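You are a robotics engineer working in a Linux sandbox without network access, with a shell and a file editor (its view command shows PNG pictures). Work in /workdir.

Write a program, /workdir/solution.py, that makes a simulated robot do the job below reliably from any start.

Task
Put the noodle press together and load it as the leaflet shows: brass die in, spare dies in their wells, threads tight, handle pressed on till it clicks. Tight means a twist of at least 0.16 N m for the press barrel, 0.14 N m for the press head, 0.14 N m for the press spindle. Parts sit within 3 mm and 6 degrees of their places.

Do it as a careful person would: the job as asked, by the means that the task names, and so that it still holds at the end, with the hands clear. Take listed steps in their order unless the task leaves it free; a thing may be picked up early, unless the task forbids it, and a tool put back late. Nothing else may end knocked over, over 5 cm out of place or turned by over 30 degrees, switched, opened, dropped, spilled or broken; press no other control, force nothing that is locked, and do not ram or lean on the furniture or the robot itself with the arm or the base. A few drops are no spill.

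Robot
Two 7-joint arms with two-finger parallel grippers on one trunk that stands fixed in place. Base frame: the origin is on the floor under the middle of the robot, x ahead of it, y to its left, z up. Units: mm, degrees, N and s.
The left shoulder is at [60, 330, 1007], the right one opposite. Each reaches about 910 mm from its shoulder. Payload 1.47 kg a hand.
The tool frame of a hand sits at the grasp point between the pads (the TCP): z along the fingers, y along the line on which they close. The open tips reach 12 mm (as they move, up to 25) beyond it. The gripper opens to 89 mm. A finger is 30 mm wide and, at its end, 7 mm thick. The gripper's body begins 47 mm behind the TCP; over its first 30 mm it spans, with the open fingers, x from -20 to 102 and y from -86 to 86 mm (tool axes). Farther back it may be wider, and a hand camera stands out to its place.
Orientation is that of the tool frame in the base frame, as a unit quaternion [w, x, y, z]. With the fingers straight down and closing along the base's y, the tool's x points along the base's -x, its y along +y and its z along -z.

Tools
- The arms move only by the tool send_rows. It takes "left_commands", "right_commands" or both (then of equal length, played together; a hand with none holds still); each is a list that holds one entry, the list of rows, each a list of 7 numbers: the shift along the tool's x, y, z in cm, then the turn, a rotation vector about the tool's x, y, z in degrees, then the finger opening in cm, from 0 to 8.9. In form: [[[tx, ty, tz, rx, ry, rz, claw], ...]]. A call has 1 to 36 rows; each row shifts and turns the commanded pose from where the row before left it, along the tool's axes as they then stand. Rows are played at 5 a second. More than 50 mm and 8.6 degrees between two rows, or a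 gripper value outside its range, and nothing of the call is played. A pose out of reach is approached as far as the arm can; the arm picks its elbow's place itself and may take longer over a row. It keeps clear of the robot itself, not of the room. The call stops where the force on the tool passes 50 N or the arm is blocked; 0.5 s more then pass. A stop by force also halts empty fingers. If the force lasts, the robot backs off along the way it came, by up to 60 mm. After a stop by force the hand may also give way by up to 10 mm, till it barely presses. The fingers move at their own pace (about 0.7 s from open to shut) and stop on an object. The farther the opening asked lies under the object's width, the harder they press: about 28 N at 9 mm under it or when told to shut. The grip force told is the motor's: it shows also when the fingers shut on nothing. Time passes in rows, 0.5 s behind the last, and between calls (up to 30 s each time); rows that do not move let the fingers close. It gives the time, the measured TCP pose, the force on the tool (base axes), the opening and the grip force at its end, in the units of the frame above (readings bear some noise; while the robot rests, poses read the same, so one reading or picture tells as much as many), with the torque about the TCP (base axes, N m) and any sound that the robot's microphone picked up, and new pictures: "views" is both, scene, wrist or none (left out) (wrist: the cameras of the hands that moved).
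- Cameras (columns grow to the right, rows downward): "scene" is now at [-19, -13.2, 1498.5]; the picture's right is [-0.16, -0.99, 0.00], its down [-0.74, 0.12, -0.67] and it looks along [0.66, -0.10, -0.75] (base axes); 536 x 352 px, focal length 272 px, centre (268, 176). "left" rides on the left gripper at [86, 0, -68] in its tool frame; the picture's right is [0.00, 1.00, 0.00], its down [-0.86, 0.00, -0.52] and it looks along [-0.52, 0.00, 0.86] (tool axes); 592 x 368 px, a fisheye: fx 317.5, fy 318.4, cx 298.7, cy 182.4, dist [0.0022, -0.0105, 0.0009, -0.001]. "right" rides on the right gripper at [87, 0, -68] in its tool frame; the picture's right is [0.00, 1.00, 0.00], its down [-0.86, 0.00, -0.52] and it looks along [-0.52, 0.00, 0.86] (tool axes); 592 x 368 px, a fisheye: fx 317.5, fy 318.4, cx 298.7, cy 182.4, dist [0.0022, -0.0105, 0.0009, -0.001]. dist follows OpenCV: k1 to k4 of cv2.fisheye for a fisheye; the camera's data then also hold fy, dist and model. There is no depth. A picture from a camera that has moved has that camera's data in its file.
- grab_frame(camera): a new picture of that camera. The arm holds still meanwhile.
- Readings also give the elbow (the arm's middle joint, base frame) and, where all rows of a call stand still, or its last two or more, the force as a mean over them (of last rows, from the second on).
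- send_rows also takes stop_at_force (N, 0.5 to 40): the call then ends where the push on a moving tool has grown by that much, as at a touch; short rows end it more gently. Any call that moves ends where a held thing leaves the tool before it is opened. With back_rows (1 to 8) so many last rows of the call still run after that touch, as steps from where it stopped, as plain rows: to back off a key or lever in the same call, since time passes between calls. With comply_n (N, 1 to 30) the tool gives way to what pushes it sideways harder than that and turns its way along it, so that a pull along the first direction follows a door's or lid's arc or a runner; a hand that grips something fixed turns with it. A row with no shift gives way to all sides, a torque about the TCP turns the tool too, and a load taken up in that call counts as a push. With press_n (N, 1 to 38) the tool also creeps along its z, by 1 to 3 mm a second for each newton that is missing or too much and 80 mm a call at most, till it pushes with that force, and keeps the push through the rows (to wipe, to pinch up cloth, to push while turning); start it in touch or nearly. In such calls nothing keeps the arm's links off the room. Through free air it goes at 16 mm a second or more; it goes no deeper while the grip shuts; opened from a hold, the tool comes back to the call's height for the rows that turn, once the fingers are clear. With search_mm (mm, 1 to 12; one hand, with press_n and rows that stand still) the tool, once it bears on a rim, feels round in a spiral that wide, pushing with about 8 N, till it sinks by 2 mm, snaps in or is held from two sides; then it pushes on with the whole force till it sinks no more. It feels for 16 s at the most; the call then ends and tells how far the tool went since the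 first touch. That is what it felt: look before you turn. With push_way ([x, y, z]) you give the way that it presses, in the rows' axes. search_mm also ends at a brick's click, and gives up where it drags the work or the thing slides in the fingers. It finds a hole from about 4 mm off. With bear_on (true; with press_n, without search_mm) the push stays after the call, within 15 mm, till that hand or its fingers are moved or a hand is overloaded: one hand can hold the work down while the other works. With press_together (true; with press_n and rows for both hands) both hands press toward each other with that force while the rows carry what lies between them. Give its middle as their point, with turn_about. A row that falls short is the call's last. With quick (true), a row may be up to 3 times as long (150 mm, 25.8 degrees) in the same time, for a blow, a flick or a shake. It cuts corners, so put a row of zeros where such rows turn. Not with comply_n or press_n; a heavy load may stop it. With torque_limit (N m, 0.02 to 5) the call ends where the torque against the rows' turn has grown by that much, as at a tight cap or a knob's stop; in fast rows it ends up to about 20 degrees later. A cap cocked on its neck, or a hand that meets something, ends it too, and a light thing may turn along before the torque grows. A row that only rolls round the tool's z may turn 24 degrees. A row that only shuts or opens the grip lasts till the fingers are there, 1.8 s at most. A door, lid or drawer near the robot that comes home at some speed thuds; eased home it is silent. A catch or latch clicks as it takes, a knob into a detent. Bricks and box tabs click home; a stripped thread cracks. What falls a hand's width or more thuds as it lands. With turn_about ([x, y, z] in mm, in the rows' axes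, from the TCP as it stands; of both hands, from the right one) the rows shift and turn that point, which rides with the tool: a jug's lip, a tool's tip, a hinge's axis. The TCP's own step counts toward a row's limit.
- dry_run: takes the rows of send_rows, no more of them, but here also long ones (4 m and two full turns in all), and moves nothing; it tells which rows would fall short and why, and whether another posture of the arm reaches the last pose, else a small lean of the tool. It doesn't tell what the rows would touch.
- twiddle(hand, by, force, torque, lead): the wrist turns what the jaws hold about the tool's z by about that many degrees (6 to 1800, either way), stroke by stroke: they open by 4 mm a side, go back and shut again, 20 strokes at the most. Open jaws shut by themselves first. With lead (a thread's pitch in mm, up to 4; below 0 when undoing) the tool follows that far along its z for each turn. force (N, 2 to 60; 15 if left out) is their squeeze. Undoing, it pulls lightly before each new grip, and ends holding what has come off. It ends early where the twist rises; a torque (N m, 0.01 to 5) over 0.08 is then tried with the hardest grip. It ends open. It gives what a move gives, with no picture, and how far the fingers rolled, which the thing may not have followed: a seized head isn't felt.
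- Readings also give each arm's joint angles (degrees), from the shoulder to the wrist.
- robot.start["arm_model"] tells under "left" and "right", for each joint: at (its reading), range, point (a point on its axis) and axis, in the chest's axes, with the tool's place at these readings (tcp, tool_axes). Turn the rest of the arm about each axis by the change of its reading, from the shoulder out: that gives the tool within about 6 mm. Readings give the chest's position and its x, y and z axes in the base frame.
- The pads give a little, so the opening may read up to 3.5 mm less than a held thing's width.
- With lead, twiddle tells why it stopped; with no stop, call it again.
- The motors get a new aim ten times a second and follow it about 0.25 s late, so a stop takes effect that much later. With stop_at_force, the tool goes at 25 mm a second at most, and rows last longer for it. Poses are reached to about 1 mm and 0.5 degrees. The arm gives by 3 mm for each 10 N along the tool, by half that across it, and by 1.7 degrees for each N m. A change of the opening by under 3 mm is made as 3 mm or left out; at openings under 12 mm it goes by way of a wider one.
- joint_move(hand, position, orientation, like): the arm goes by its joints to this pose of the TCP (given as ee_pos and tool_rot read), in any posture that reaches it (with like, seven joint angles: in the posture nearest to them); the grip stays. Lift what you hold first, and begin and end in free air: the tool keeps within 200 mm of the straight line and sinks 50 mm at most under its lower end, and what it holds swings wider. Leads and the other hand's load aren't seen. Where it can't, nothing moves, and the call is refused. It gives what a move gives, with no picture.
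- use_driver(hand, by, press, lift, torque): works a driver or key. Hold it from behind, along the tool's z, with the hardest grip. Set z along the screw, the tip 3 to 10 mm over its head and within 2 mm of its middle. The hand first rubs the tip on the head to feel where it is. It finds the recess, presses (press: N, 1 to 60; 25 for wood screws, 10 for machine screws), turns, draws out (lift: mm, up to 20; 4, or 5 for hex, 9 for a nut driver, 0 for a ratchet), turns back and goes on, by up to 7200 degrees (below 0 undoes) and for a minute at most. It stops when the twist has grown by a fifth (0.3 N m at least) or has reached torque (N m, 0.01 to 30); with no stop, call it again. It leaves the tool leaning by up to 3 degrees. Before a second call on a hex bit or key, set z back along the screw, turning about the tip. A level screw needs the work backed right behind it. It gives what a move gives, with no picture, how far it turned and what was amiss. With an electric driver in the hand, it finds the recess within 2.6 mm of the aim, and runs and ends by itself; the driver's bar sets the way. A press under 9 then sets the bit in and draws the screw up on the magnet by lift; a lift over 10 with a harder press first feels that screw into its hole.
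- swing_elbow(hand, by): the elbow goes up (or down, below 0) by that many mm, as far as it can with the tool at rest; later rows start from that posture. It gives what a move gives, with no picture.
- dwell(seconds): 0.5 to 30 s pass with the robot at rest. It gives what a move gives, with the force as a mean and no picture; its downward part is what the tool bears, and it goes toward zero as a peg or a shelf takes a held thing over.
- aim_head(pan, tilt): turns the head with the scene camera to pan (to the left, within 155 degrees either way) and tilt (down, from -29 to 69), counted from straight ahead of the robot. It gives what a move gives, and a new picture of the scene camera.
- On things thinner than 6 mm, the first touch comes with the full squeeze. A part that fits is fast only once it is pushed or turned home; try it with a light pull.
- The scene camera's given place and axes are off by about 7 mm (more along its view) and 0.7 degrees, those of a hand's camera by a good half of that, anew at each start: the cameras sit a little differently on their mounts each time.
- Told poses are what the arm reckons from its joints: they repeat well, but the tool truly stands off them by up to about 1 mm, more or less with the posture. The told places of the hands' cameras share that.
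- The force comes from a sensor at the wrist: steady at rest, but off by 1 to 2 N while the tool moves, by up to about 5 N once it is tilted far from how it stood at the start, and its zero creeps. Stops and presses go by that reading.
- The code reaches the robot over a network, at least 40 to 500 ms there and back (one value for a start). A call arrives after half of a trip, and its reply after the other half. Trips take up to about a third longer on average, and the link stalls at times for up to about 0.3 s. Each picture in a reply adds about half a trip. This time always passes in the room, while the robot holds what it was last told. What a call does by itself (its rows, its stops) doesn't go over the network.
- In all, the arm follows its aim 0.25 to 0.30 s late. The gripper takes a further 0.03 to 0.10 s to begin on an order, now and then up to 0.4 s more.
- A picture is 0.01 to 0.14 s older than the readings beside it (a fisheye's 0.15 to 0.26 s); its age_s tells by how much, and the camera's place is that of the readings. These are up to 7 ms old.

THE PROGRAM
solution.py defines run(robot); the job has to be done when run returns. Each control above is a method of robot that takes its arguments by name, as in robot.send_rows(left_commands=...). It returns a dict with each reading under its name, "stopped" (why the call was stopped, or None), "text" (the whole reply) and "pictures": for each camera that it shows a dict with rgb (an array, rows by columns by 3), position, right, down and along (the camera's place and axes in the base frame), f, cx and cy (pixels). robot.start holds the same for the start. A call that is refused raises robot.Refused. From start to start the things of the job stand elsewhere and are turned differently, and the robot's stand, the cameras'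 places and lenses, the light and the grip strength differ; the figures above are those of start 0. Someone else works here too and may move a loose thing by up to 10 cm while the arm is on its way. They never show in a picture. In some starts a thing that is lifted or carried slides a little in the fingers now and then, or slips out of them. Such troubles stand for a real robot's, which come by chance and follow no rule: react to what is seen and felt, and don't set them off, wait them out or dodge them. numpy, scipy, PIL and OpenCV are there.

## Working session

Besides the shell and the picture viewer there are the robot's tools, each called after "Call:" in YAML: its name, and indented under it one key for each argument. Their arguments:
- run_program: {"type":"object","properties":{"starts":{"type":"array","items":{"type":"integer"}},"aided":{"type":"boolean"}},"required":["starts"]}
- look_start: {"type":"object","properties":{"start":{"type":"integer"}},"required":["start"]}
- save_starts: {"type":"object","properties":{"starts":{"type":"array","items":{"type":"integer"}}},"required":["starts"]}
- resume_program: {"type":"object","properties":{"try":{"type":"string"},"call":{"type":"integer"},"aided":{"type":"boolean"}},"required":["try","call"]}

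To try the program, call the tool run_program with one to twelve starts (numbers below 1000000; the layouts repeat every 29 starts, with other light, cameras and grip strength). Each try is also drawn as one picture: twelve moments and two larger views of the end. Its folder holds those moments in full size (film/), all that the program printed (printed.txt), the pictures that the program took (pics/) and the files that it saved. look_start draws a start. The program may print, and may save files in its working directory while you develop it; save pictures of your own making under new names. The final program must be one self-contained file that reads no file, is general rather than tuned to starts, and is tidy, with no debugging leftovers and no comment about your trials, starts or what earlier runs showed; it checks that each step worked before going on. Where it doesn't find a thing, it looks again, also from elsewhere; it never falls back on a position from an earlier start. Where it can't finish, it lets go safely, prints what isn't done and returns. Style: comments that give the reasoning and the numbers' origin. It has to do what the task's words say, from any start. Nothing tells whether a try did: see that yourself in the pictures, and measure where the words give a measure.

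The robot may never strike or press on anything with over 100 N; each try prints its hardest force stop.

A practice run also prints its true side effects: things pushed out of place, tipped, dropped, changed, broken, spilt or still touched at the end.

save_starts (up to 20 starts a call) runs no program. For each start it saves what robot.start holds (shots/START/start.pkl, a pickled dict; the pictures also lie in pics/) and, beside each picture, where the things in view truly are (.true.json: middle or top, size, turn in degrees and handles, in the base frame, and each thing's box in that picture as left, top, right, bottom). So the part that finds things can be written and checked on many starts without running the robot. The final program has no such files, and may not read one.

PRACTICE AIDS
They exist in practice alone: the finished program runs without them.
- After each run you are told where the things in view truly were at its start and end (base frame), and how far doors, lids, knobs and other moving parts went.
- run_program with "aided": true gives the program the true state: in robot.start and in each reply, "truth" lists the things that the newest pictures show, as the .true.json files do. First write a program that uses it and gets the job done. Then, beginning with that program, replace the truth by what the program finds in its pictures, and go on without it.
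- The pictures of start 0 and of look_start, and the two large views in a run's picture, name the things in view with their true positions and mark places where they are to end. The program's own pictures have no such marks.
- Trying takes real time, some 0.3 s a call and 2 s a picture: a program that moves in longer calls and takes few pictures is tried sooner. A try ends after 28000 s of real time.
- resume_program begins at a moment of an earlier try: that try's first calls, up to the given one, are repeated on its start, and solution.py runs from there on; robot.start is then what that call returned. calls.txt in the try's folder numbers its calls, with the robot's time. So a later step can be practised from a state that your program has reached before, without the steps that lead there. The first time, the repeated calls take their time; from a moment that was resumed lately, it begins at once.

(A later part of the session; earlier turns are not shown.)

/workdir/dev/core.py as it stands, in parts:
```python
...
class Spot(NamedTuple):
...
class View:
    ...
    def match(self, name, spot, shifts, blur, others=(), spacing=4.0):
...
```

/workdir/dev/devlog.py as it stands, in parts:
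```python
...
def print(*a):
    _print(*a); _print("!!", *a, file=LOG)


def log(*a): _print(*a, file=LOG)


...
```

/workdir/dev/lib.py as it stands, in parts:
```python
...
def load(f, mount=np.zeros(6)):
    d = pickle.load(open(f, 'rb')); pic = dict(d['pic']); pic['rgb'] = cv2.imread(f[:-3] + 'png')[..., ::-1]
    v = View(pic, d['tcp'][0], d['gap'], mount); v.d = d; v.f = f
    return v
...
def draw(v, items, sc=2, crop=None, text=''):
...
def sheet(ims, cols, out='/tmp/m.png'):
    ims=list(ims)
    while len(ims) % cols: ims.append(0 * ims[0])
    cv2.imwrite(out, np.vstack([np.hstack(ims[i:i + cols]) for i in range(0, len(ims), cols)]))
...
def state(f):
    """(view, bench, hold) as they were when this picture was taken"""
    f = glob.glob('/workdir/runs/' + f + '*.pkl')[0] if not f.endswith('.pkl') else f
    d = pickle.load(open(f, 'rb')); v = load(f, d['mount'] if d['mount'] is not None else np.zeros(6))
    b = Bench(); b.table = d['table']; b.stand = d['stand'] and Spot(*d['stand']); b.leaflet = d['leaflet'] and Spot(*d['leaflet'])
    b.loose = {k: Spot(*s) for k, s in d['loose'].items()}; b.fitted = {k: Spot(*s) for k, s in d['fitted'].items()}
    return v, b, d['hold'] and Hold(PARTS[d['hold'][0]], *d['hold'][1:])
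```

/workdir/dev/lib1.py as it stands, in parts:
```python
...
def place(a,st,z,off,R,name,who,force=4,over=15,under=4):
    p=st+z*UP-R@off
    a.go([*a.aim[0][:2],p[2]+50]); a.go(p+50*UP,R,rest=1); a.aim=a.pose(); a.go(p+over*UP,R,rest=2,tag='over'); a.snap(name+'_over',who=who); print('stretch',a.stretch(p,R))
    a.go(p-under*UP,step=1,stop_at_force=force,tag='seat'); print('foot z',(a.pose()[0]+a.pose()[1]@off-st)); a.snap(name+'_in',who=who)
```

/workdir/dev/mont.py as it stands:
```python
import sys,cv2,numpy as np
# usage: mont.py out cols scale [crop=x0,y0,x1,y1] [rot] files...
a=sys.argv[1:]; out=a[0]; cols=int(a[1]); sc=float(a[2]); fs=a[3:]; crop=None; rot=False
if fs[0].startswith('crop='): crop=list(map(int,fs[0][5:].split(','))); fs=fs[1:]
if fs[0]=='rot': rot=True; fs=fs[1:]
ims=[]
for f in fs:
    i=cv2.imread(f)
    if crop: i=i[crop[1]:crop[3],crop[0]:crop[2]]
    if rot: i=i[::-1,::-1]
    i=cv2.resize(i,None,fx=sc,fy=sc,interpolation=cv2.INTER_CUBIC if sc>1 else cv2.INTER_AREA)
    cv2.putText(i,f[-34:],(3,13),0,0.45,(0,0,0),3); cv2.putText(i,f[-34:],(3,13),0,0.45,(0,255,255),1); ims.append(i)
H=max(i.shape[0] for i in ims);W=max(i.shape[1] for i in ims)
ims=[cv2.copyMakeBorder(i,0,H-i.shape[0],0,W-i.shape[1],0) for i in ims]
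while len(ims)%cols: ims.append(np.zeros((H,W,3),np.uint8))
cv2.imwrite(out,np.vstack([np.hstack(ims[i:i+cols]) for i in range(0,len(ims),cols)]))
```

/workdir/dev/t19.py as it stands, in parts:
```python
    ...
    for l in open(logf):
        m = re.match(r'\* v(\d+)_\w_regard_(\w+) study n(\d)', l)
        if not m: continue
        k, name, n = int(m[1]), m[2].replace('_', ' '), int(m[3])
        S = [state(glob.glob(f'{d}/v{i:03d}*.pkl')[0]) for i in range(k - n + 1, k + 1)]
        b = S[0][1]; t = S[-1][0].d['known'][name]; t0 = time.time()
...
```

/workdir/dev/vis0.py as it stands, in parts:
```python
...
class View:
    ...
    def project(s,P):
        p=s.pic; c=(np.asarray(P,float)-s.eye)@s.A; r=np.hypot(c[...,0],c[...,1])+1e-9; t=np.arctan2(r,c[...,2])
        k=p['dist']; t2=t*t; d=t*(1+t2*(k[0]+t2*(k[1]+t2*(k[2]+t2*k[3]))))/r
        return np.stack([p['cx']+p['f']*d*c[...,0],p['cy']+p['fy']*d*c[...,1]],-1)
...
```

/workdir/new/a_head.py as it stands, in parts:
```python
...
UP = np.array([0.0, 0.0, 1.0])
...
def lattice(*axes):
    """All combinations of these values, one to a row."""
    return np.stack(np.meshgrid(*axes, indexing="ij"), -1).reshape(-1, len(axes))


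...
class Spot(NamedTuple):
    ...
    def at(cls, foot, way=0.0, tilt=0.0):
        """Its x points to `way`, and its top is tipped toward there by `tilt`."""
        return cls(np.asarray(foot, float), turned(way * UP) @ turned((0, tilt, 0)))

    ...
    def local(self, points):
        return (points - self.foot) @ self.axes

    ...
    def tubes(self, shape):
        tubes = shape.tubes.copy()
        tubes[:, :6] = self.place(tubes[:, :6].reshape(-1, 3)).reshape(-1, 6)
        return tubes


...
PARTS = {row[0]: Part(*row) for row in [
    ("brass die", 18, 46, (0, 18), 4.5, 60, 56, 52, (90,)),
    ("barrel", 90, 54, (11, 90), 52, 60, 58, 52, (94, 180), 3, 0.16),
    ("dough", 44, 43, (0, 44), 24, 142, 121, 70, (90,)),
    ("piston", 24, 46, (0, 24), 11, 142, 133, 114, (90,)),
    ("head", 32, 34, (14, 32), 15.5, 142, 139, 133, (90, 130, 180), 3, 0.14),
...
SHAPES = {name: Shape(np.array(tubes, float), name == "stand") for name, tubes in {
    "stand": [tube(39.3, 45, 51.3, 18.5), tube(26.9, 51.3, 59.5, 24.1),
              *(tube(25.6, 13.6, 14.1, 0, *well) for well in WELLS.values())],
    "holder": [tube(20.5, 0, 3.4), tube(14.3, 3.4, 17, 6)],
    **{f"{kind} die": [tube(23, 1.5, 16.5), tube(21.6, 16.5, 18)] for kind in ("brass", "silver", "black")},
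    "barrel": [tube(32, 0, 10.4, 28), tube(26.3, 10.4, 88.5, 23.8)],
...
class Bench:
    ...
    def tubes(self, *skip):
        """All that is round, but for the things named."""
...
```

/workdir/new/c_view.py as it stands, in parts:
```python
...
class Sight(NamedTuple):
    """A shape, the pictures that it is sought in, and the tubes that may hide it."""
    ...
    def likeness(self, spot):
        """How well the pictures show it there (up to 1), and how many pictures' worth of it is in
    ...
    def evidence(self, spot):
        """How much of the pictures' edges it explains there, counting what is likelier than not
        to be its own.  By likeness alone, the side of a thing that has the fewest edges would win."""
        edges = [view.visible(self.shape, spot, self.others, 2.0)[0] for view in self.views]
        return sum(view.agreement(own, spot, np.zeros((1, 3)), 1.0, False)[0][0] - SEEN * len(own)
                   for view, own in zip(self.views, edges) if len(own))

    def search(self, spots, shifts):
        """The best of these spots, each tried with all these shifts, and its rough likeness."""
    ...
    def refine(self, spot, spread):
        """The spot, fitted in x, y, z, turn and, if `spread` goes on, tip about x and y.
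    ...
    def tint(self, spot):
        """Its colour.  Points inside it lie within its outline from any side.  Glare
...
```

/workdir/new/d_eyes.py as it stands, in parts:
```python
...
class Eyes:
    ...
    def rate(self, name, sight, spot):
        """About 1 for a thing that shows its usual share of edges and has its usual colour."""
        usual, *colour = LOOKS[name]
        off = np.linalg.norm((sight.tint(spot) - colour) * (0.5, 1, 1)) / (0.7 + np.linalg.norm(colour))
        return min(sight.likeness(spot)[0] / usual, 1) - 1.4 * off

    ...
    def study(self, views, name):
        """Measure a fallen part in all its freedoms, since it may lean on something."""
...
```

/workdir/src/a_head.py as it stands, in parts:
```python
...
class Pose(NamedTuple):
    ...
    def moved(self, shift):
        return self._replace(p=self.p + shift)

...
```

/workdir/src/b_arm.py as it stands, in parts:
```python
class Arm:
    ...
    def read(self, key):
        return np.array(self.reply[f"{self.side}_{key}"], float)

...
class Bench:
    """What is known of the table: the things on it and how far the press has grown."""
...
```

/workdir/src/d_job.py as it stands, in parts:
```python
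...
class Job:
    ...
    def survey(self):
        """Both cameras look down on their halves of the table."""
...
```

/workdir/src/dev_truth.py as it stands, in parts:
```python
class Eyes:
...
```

View /tmp/m.png

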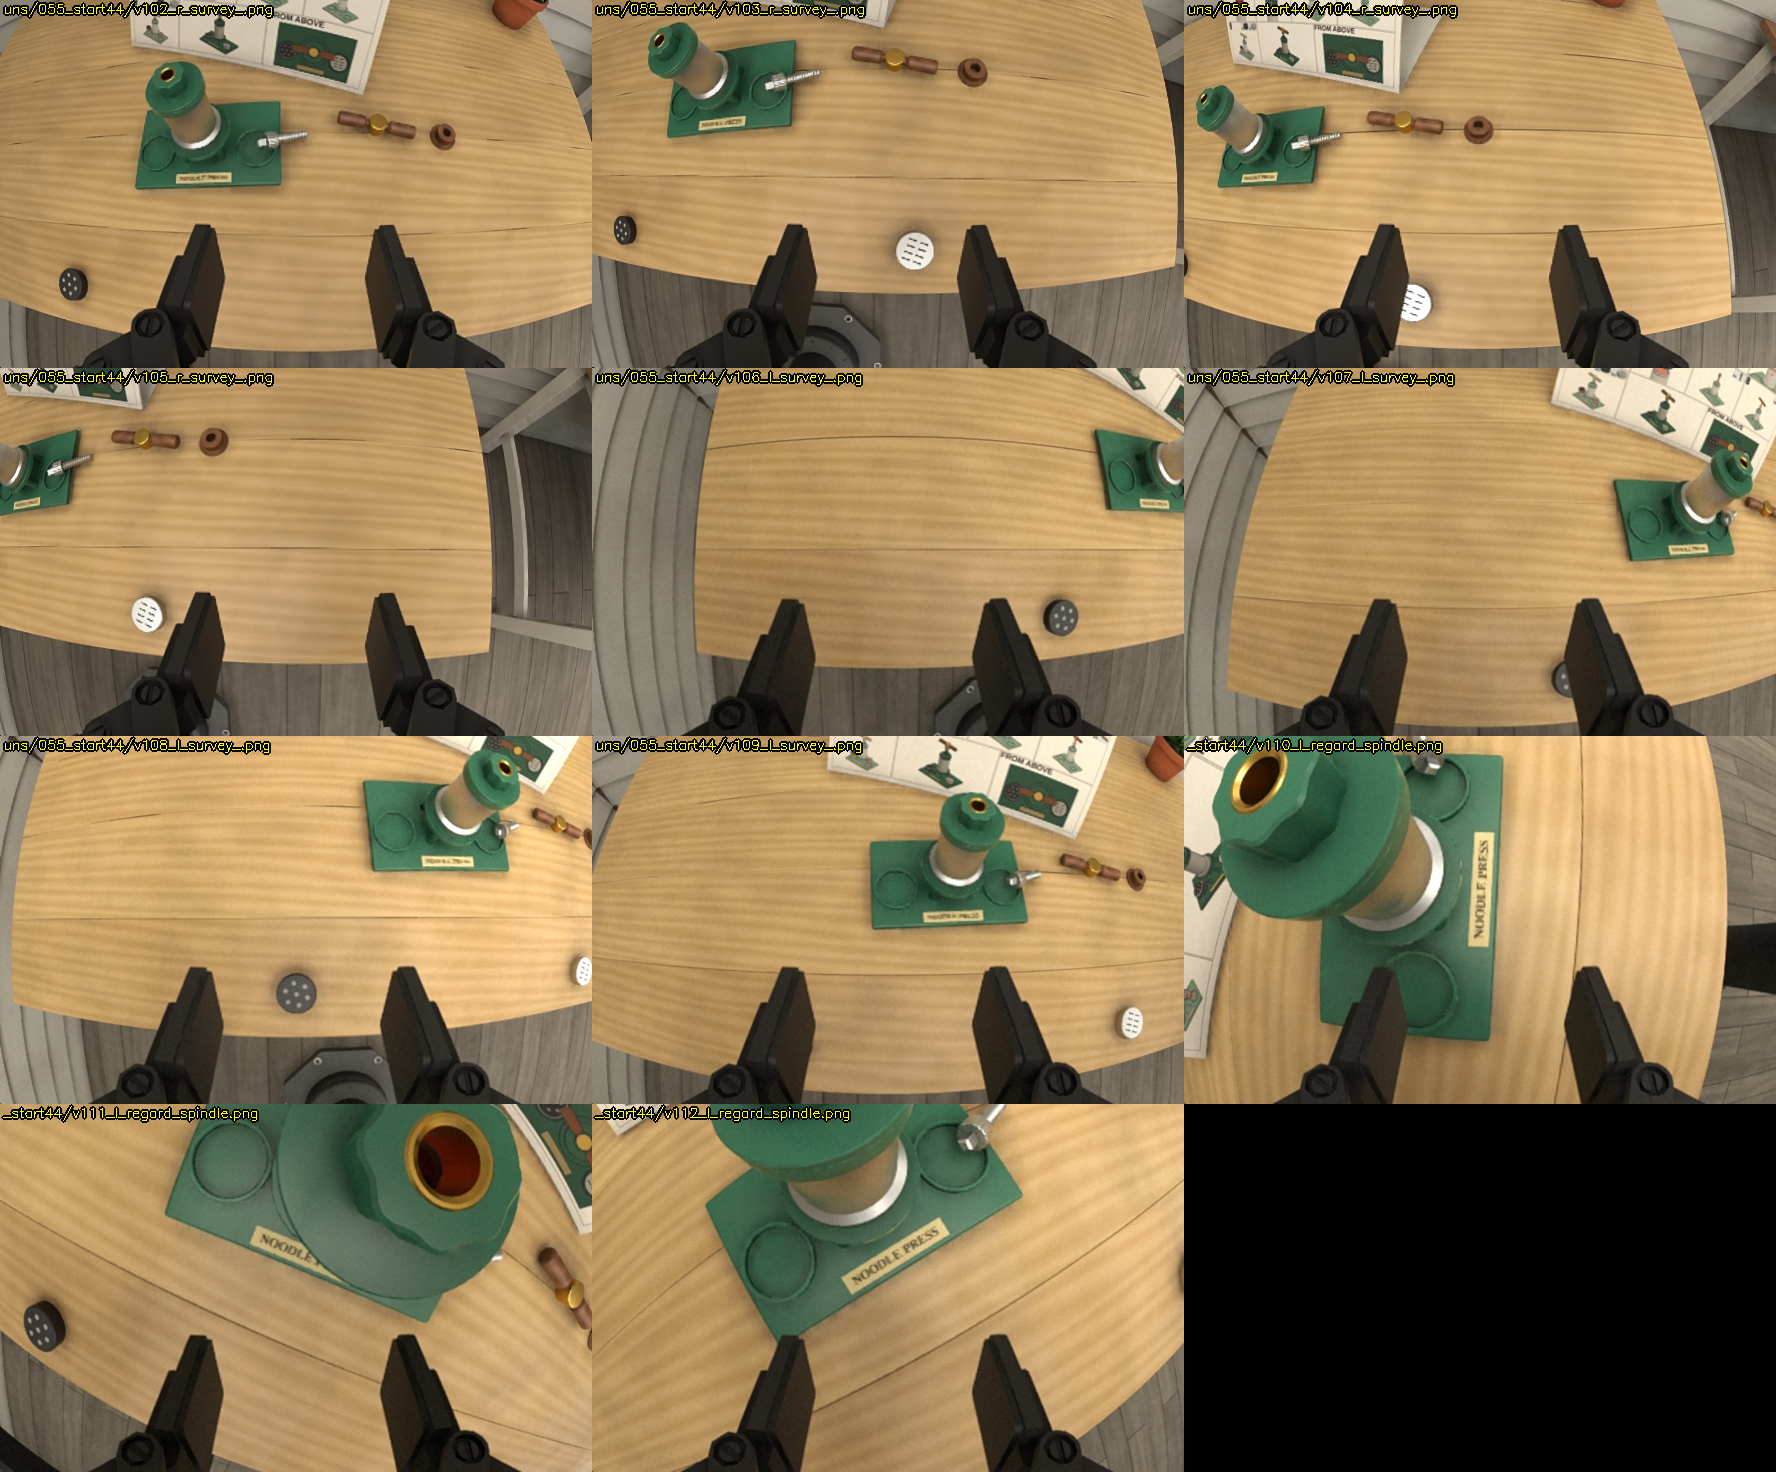

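```bash
cd /workdir/dev; export OMP_NUM_THREADS=1 OPENBLAS_NUM_THREADS=1; cat > t21.py <<'EOF'
# all surveys after a fall: what is found for the fallen parts
exec(open('/workdir/dev/lib.py').read())
import re
def cases(runs):
  for run in runs:
    for logf in sorted(glob.glob(f'/workdir/runs/{run}*/log.txt')):
      d = os.path.dirname(logf); L=open(logf).read().split('\n'); last=None
      for i,l in enumerate(L):
        m = re.match(r'\* v(\d+)_\w_survey_ survey', l)
        if not m or int(m[1])<10: continue
        k=int(m[1]); fs=[glob.glob(f'{d}/v{j:03d}*.pkl')[0] for j in range(k-7,k+1)]
        if not all('survey' in f for f in fs): continue
        D=pickle.load(open(fs[-1],'rb'))
        miss=[n for n in PARTS if n in D['fallen'] and n not in D['loose'] and n not in D['fitted']]
        if not miss or miss[0] not in D['known']: continue
        n=miss[0]; t=D['known'][n]
        # the latest truth for it
        if (n,t['centre'])==last: continue
        last=(n,t['centre'])
        yield d,k,fs,n,t
if __name__=='__main__':
  for d,k,fs,n,t in cases(sys.argv[1:]):
    D=pickle.load(open(fs[-1],'rb')); st=Spot(*D['stand'])
    print(d[-11:],k,n,t['centre'],t['tilt'],st.local(np.array(t['centre'])).round(0))
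EOF
python3 t21.py 04 05
```

```text
054_start36 31 brass die [619.0, 1.0, 744.0] 0 [-97.  77.   9.]
054_start36 82 dough [605.0, 7.0, 757.0] 92 [-109.   86.   22.]
054_start36 105 piston [662.0, -173.0, 758.0] 90 [ -94. -102.   23.]
054_start36 140 handle [762.0, -201.0, 745.0] 0 [  -4. -152.   10.]
054_start37 37 barrel [705.0, 79.0, 780.0] 180 [-27. 143.  46.]
054_start37 67 dough [571.0, -113.0, 757.0] 0 [-150.  -56.   23.]
054_start37 90 head [730.0, 55.0, 760.0] 19 [  0. 121.  26.]
054_start38 31 brass die [724.0, -50.0, 800.0] 24 [-2.  1. 66.]
054_start38 43 barrel [216.0, 496.0, 30.0] 94 [-422.  616. -704.]
054_start39 37 barrel [705.0, -50.0, 838.0] 0 [ -1.  -0. 103.]
054_start39 61 dough [602.0, -140.0, 757.0] 92 [-128.  -48.   22.]
054_start39 84 piston [556.0, -284.0, 747.0] 180 [-221. -168.   12.]
054_start39 108 spindle [751.0, -125.0, 759.0] 90 [ 16. -86.  24.]
054_start39 144 handle [780.0, -113.0, 761.0] 90 [ 48. -85.  26.]
054_start39 194 black die [624.0, 48.0, 751.0] 20 [-42. 121.  16.]
054_start40 31 brass die [661.0, 13.0, 757.0] 0 [-11.  69.  22.]
054_start40 69 barrel [810.0, 34.0, 765.0] 94 [139.  64.  30.]
054_start40 153 black die [645.0, 68.0, 744.0] 0 [-18. 126.   9.]
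054_start41 40 dough [592.0, 18.0, 757.0] 88 [-90.  79.  22.]
054_start41 63 piston [695.0, -44.0, 881.0] 155 [ -1.  -1. 146.]
054_start41 96 head [710.0, 46.0, 767.0] 5 [32. 83. 32.]
054_start41 121 spindle [672.0, -183.0, 749.0] 98 [ -50. -133.   14.]
054_start41 164 handle [760.0, -184.0, 748.0] 90 [  36. -152.   13.]
054_start41 195 black die [643.0, 85.0, 744.0] 0 [-27. 136.   9.]
055_start42 36 barrel [788.0, 79.0, 780.0] 0 [ 72. 137.  45.]
055_start42 59 piston [724.0, -62.0, 884.0] 53 [ -1.   1. 149.]
055_start42 158 black die [668.0, 67.0, 744.0] 0 [-48. 132.   9.]
055_start43 45 brass die [616.0, 48.0, 762.0] 0 [-12.  89.  27.]
055_start43 70 barrel [850.0, 169.0, 780.0] 0 [193. 255.  45.]
055_start44 31 brass die [633.0, 12.0, 744.0] 180 [-110.   43.    9.]
055_start44 59 piston [616.0, -279.0, 747.0] 0 [-140. -247.   12.]
055_start44 84 head [743.0, 89.0, 761.0] 21 [  1. 116.  26.]
055_start44 109 spindle [747.0, -131.0, 755.0] 66 [  -3. -105.   20.]
055_start44 201 black die [624.0, 114.0, 744.0] 0 [-115.  145.    9.]
055_start45 31 brass die [554.0, 48.0, 744.0] 0 [-143.   81.    9.]
055_start45 64 head [751.0, 152.0, 751.0] 0 [ 52. 192.  16.]
055_start45 93 black die [679.0, 53.0, 762.0] 0 [-19.  90.  27.]
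055_start46 36 barrel [731.0, 204.0, 780.0] 0 [ 19. 254.  45.]
055_start46 54 dough [693.0, -201.0, 757.0] 0 [  37. -151.   22.]
055_start46 72 piston [692.0, -202.0, 758.0] 90 [  36. -154.   23.]
055_start46 214 spindle [697.0, -119.0, 786.0] 0 [ 29. -70.  51.]
055_start46 309 silver die [598.0, -259.0, 744.0] 0 [ -49. -223.    9.]
055_start47 36 barrel [844.0, -41.0, 765.0] 94 [169.  20.  30.]
055_start47 139 black die [620.0, 137.0, 744.0] 0 [-74. 172.   9.]
055_start47 160 silver die [637.0, -168.0, 744.0] 0 [ -24. -129.    9.]
```

```bash
cd /workdir/dev; export OMP_NUM_THREADS=1 OPENBLAS_NUM_THREADS=1; cat > t22.py <<'EOF'
from t21 import *
def setup(fs):
    S=[state(f) for f in fs]; V=[s[0] for s in S]; b=S[-1][1]; e=Eyes(b); e.fallen=set(V[-1].d['fallen']); return V,b,e
if __name__=='__main__':
 for d,k,fs,n,t in cases(sys.argv[1:]):
    if n!='spindle': continue
    V,b,e=setup(fs); sight=Sight(SHAPES[n],V,b.tubes(n))
    tilt=t['tilt']; sp=[]
    for way in range(0,360,8):
        s=Spot.at((0,0,0),way,tilt); sp.append(s.moved(t['centre']-s.place(38*UP)))
    s=sight.refine(sight.search(sp,lattice(*[np.arange(-2,2.1)]*3))[0],(3,3,3,3,5,5))
    print(d[-11:],'TRUE',s.place(38*UP).round(0),t['centre'],round(s.tilt),tilt,'lk %.2f'%sight.likeness(s)[0],'rate %.2f'%e.rate(n,sight,s),'ev %.0f'%sight.evidence(s),sight.tint(s))
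    t0=time.time(); e.survey(V); s=b.loose.get(n)
    if s: print('    found',s.place(38*UP).round(0),round(s.tilt),'lk %.2f'%sight.likeness(s)[0],'rate %.2f'%e.rate(n,sight,s),'ev %.0f'%sight.evidence(s),sight.tint(s),round(time.time()-t0))
EOF
python3 t22.py 04 05
```

```text
054_start39 TRUE [ 752. -124.  757.] [751.0, -125.0, 759.0] 88 90 lk 0.37 rate 0.39 ev 63 [-0.35  0.39  0.55]
    found [663. -80. 755.] 84 lk 0.33 rate 0.53 ev 37 [-0.2   0.27  0.34] 13
054_start41 TRUE [ 672. -183.  748.] [672.0, -183.0, 749.0] 97 98 lk 0.38 rate 0.73 ev 86 [-0.17  0.13  0.38]
    found [476. 313. 744.] 84 lk 0.21 rate 0.38 ev -25 [-0.41  0.12  0.35] 13
055_start44 TRUE [ 750. -130.  754.] [747.0, -131.0, 755.0] 65 66 lk 0.35 rate 0.57 ev 65 [-0.13  0.17  0.45]
    found [691. -24. 756.] 84 lk 0.38 rate 0.81 ev 100 [-0.21  0.16  0.24] 12
055_start46 TRUE [ 698. -119.  785.] [697.0, -119.0, 786.0] 1 0 lk 0.61 rate 0.69 ev 207 [-0.35  0.28  0.38]
    found [448. 445. 750.] 84 lk 0.27 rate 0.48 ev 0 [-0.28  0.14  0.38] 12
```

```bash
cd /workdir/dev; export OMP_NUM_THREADS=1 OPENBLAS_NUM_THREADS=1; cat > t23.py <<'EOF'
from t22 import *
def first(d,V):
    ms=V[-1].d['mounts']
    return [load(f,ms[f.split('/')[-1][5]=='r']) for f in sorted(glob.glob(d+'/v00[1-8]*.pkl'))]
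if __name__=='__main__':
 for d,k,fs,n,t in cases(sys.argv[1:]):
    if n!='spindle': continue
    V,b,e=setup(fs); O=first(d,V); sight=Sight(SHAPES[n],V,b.tubes(n)); old=sight._replace(views=O)
    tilt=t['tilt']; sp=[]
    for way in range(0,360,8):
        s=Spot.at((0,0,0),way,tilt); sp.append(s.moved(t['centre']-s.place(38*UP)))
    s=sight.refine(sight.search(sp,lattice(*[np.arange(-2,2.1)]*3))[0],(3,3,3,3,5,5))
    print(d[-11:],'TRUE','lk %.2f %.2f'%(sight.likeness(s)[0],old.likeness(s)[0]),sight.tint(s),old.tint(s))
    t0=time.time(); e.survey(V); s=b.loose.get(n)
    if s: print('    found','lk %.2f %.2f'%(sight.likeness(s)[0],old.likeness(s)[0]),sight.tint(s),old.tint(s))
EOF
python3 t23.py 054 055
```

```text
054_start39 TRUE lk 0.37 0.00 [-0.35  0.39  0.55] [-0.51  0.69  0.79]
    found lk 0.33 0.29 [-0.2   0.27  0.34] [-0.13  0.19  0.26]
054_start41 TRUE lk 0.38 -0.03 [-0.17  0.13  0.38] [0.07 0.01 0.04]
    found lk 0.21 0.11 [-0.41  0.12  0.35] [-0.3   0.12  0.34]
055_start44 TRUE lk 0.35 -0.06 [-0.13  0.17  0.45] [-0.5   0.61  0.73]
    found lk 0.38 0.32 [-0.21  0.16  0.24] [-0.18  0.15  0.24]
055_start46 TRUE lk 0.61 0.04 [-0.35  0.28  0.38] [-0.49  0.65  0.77]
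    found lk 0.27 0.25 [-0.28  0.14  0.38] [-0.27  0.14  0.39]
```

```bash
cd /workdir; python3 dev/mont.py /tmp/m.png 3 1 runs/055_start42/v060*.png runs/055_start42/v069*.png runs/055_start42/v07[01]*.png runs/055_start42/v08[2-4]*.png runs/055_start42/v07[2-4]*.png; grep -n -A14 'v071_r_regard_piston study' runs/055_start42/log.txt | cut -c1-200
```

```text
174:* v071_r_regard_piston study n3 lk0.82 [726.0 -62.7 874.0] err[ 2.0 -0.7  2.0] tilt 0/53 way -0/-74.0 [3s]
175-* plan piston right lean10 tilt0 take20 foot[-5.1  0.0 26.9] put[ 600.3 -450.1  762.6] h-13 l10 sw0 real732
176-* v072_r_pick_piston locate lk0.74 err[3.4 0.1 2.0] tilt 0/53 way -0/-74.0
177-* v073_r_pick_piston locate lk0.46 err[5.7 1.4 2.0] tilt 0/53 way -0/-74.0
178- pick<stand_up t486 r n1 h20 l10 d[ 0.3  0.2 -0.1] F[-0.2  0.4 -0.1] Tz0.00 g62.3/0  
179- pick<stand_up t488 r n6 h19 l10 d[-0.5 -0.1 -0.0] F[-0.3  0.3  0.0] Tz0.00 g62.3/0  
180- pick<stand_up t490 r n0 h19 l10 d[-0.1  0.0 -0.3] F[-0.6 -0.0  1.5] Tz0.00 g24.1/28  
181-!! Trouble: the piston is not in the right hand.
182- free_hand t492 r n0 h19 l10 d[0.2 0.2 0.5] F[0.2 0.7 0.6] Tz-0.01 g35.6/0  
183- free_hand t494 r n5 h19 l10 d[-0.2 -0.0 -0.1] F[-0.1  0.3  0.0] Tz-0.01 g36.0/0  
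184-* v081_l_survey_ survey stand [724.8 -62.2 735.2] err[ 0.8 -0.2  0.2] leaflet [ 904.0 -132.0  735.2]
185-     black die [625.4 105.9 735.2] t0 err[ 0.4 -0.1  0.2]
186-     head [712.7  99.9 735.2] t0 err[-0.3 -0.1  0.2]
187-     silver die [ 601.8 -304.6  735.2] t0 err[ 0.8 -0.6  0.2]
188-     handle [ 762.9 -250.5  735.2] t0 err[-0.1 -0.5  0.2] tilt 0/0 way 76/-104.0
```

View /tmp/m.png

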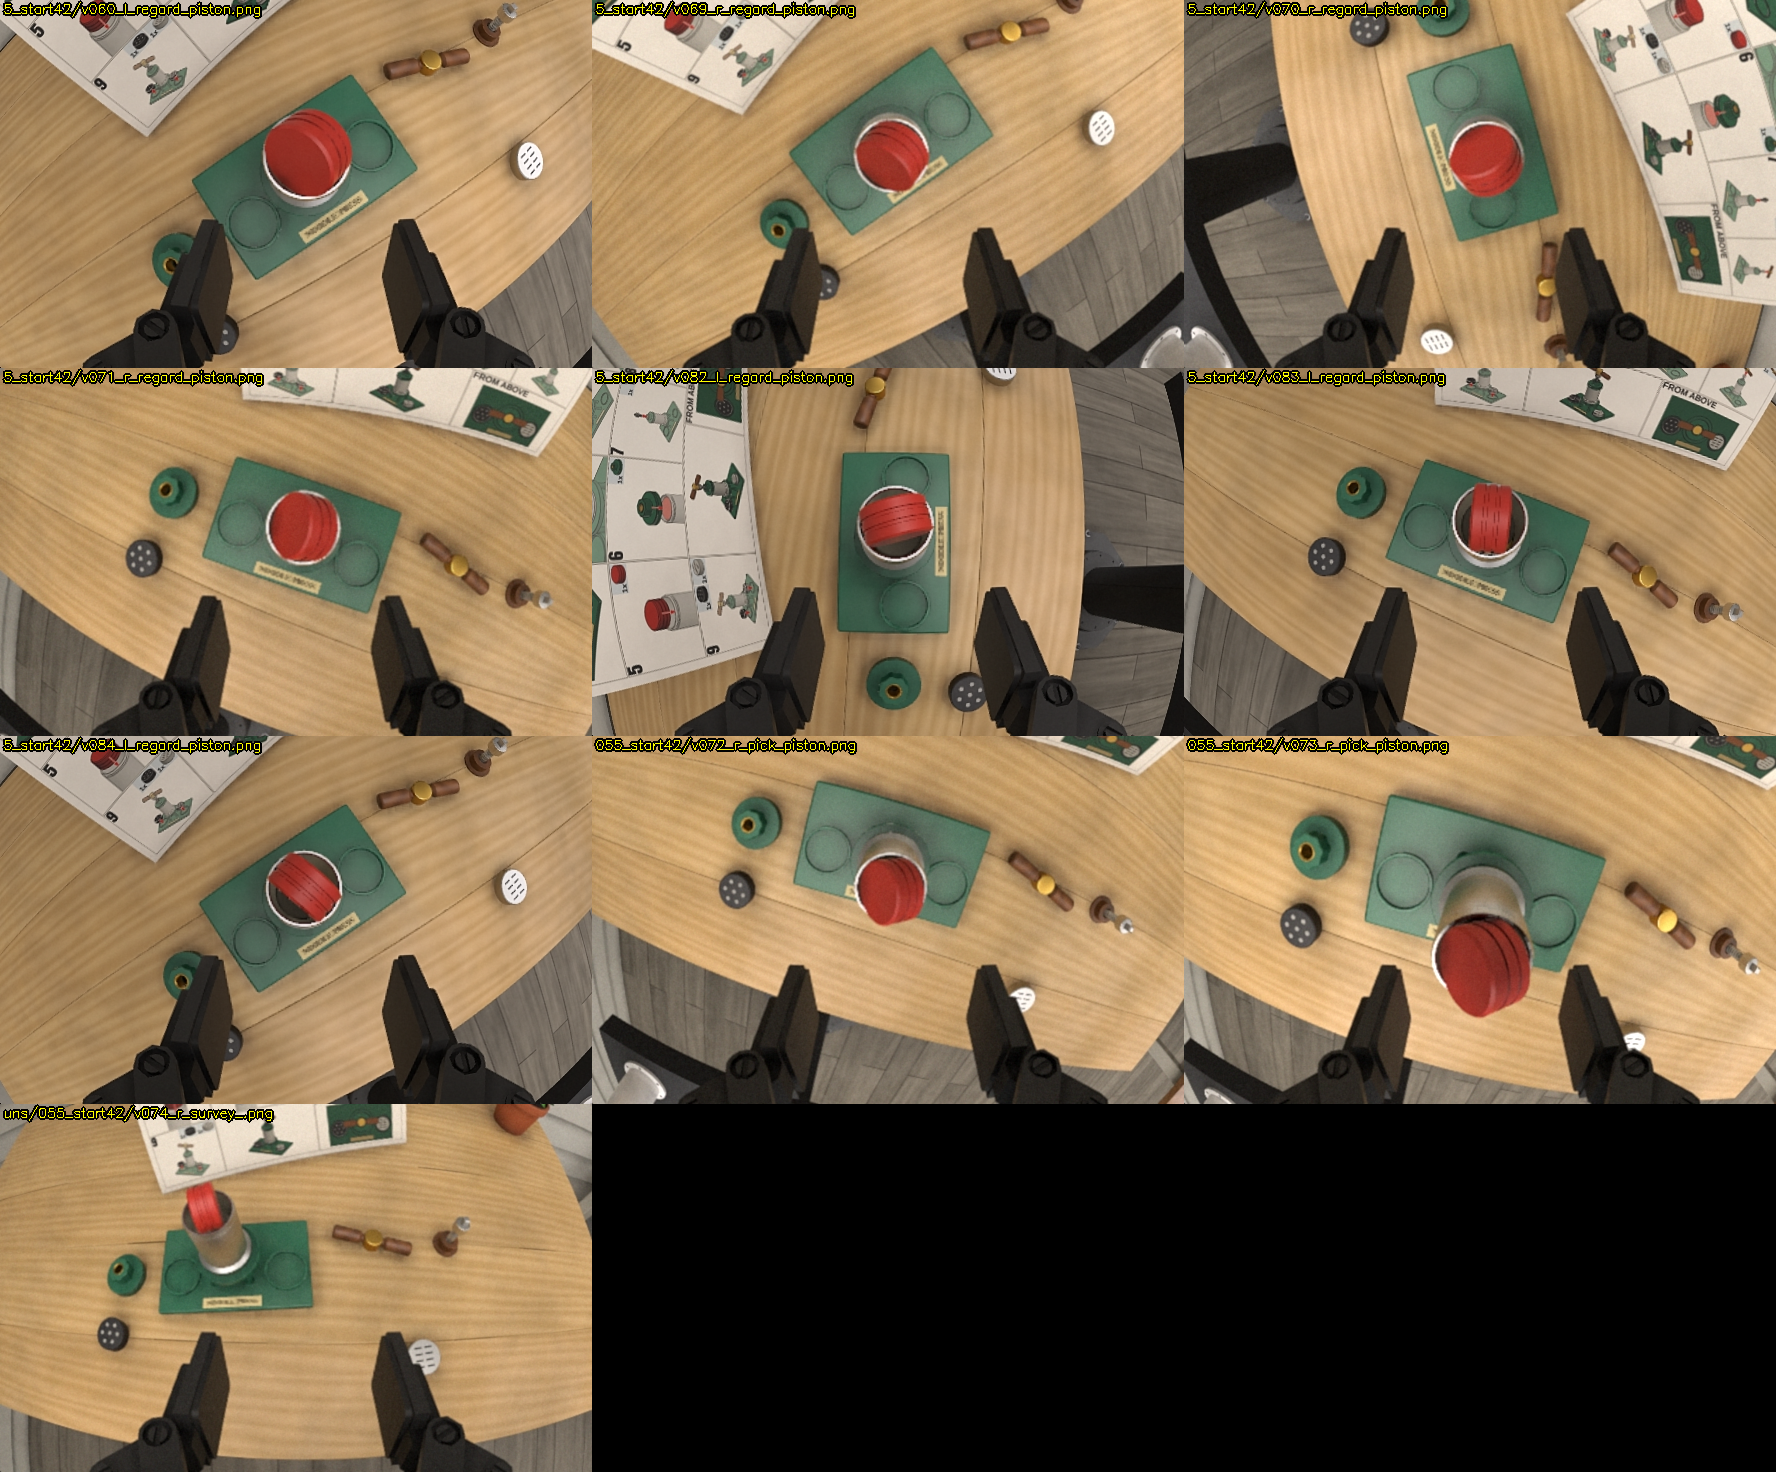

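```bash
cd /workdir/dev; export OMP_NUM_THREADS=1 OPENBLAS_NUM_THREADS=1; cat > t24.py <<'EOF'
# study with oblique survey views added
exec(open('/workdir/dev/lib.py').read())
import re
_s=Bench.settled; RAW=[]
def settled(self,name,spot): RAW.append(spot); return _s(self,name,spot)
Bench.settled=settled
for run,want in (('055_start42','piston'),('054_start41','piston'),('054_start37','head'),('055_start44','head'),('054_start39','black die'),('054_start39','handle')):
    d='/workdir/runs/'+run; last=None
    for l in open(d+'/log.txt'):
        m = re.match(r'\* v(\d+)_\w_regard_(\w+) study n(\d)', l)
        if not m: continue
        k, name, n = int(m[1]), m[2].replace('_', ' '), int(m[3])
        if name!=want: continue
        fs=[glob.glob(f'{d}/v{i:03d}*.pkl')[0] for i in range(k-n-7,k+1)]
        if not all('survey' in f for f in fs[:8]): continue
        S = [state(f) for f in fs]; t = S[-1][0].d['known'][name]
        if (t['centre'],t['tilt']//5)==last: continue
        last=t['centre'],t['tilt']//5
        c=np.array(t['centre']); sv=[s[0] for s in S[:8]]; V=[s[0] for s in S[8:]]
        ang=lambda v: np.degrees(np.arccos((v.eye-c)[2]/np.linalg.norm(v.eye-c)))
        sv=sorted([v for v in sv if ang(v)>33 and 20<v.project(c).real<570 and 20<v.project(c).imag<340],key=lambda v:np.linalg.norm(v.eye-c))
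        print(run,k,name,t['tilt'],[round(ang(v)) for v in V],[round(ang(v)) for v in sv])
        for VV in (V,V+sv[:2],V[-1:]+sv[:3]):
            b=state(fs[8])[1]; RAW.clear()
            try:
                e=Eyes(b); e.study(VV,name); r=RAW[0]; print('    ',len(VV),'raw %.0f'%r.tilt,(r.place(PARTS[name].height/2*UP)-c).round(0))
            except Trouble as x: print('    ',x)
EOF
python3 t24.py
```

```text
055_start42 71 piston 53 [7, 7, 3] [36, 40, 50, 53]
     3 raw 16 [ 2. -1.  2.]
     5 raw 55 [ 0.  1. -1.]
     4 raw 55 [-0.  1. -1.]
055_start42 84 piston 90 [9, 9, 4] [37, 40, 45, 49, 55]
     3 raw 18 [ 1. -0. -1.]
     5 raw 35 [-0. -0. -2.]
     4 raw 40 [-1. -2.  1.]
055_start42 123 piston 89 [9, 9, 4] [37, 40, 45, 48, 55]
     3 raw 11 [-2.  0.  0.]
     5 raw 35 [ 0. -0. -2.]
     4 raw 38 [ 1. -2. -0.]
054_start41 66 piston 155 [1, 1, 4] [45, 47]
     3 raw 24 [0. 0. 1.]
     5 raw 24 [ 0. -0.  0.]
     3 raw 24 [ 0. -0.  1.]
054_start41 80 piston 180 [17, 16, 4] [37, 45]
     3 raw 8 [-0.  1.  1.]
     5 raw 4 [-1.  0.  0.]
     3 raw 6 [-0. -1. -0.]
054_start37 93 head 19 [2, 2, 20] [40, 38, 47]
     3 raw 19 [-1. -1. -1.]
     5 raw 19 [-1. -1. -1.]
     4 raw 19 [-1. -0. -2.]
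055_start44 87 head 21 [8, 2, 14] [37, 42, 50]
     3 raw 20 [ 1. -0.  0.]
     5 raw 21 [ 1. -0.  1.]
     4 raw 21 [ 1. -0.  1.]
054_start39 197 black die 20 [18, 17, 3] [35, 38, 45]
     3 raw 17 [-1. -0. -1.]
     5 raw 14 [-1. -0. -2.]
     4 raw 19 [-0. -0. -1.]
```

```bash
cd /workdir/dev; export OMP_NUM_THREADS=1 OPENBLAS_NUM_THREADS=1; cat > t25.py <<'EOF'
exec(open('/workdir/dev/lib.py').read())
d='/workdir/runs/055_start42'; k=84
fs=[glob.glob(f'{d}/v{i:03d}*.pkl')[0] for i in range(k-10,k+1)]
S=[state(f) for f in fs]; t=S[-1][0].d['known']['piston']; c=np.array(t['centre']); sv=[s[0] for s in S[:8]]; V=[s[0] for s in S[8:]]
ang=lambda v: np.degrees(np.arccos((v.eye-c)[2]/np.linalg.norm(v.eye-c)))
sv=sorted([v for v in sv if ang(v)>33 and 20<v.project(c).real<570 and 20<v.project(c).imag<340],key=lambda v:np.linalg.norm(v.eye-c))
b=S[8][1]; VV=V[-1:]+sv[:2]; sight=Sight(SHAPES['piston'],VV,b.tubes('piston')); ims=[]
for tilt in (90,65,35,10):
    sp=[]
    for way in range(0,360,10):
        s=Spot.at((0,0,0),way,tilt); sp.append(s.moved(c-s.place(12*UP)))
    s=max((sight.search([s],lattice(*[np.arange(-3,3.1)]*3))[0] for s in sp),key=sight.evidence)
    s=sight.refine(s,(3,3,3,3,3,3)); print(tilt,round(s.tilt),sight.evidence(s),sight.likeness(s),[round(sight._replace(views=[v]).evidence(s)) for v in VV])
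    ims+=[draw(v,[('piston',s,sight.others)],4,360) for v in VV]
sheet(ims[:3]+ims[6:9],3)
EOF
python3 t25.py
```

```text
90 90 159.75238 (np.float32(0.7091744), 2.782701580907038) [54, 45, 60]
65 63 88.720116 (np.float32(0.5241874), 2.7853858267716536) [28, 25, 36]
35 36 144.94292 (np.float32(0.7114598), 2.599376960232912) [57, 36, 53]
10 10 109.19888 (np.float32(0.6373288), 2.441867063914308) [52, 18, 38]
```

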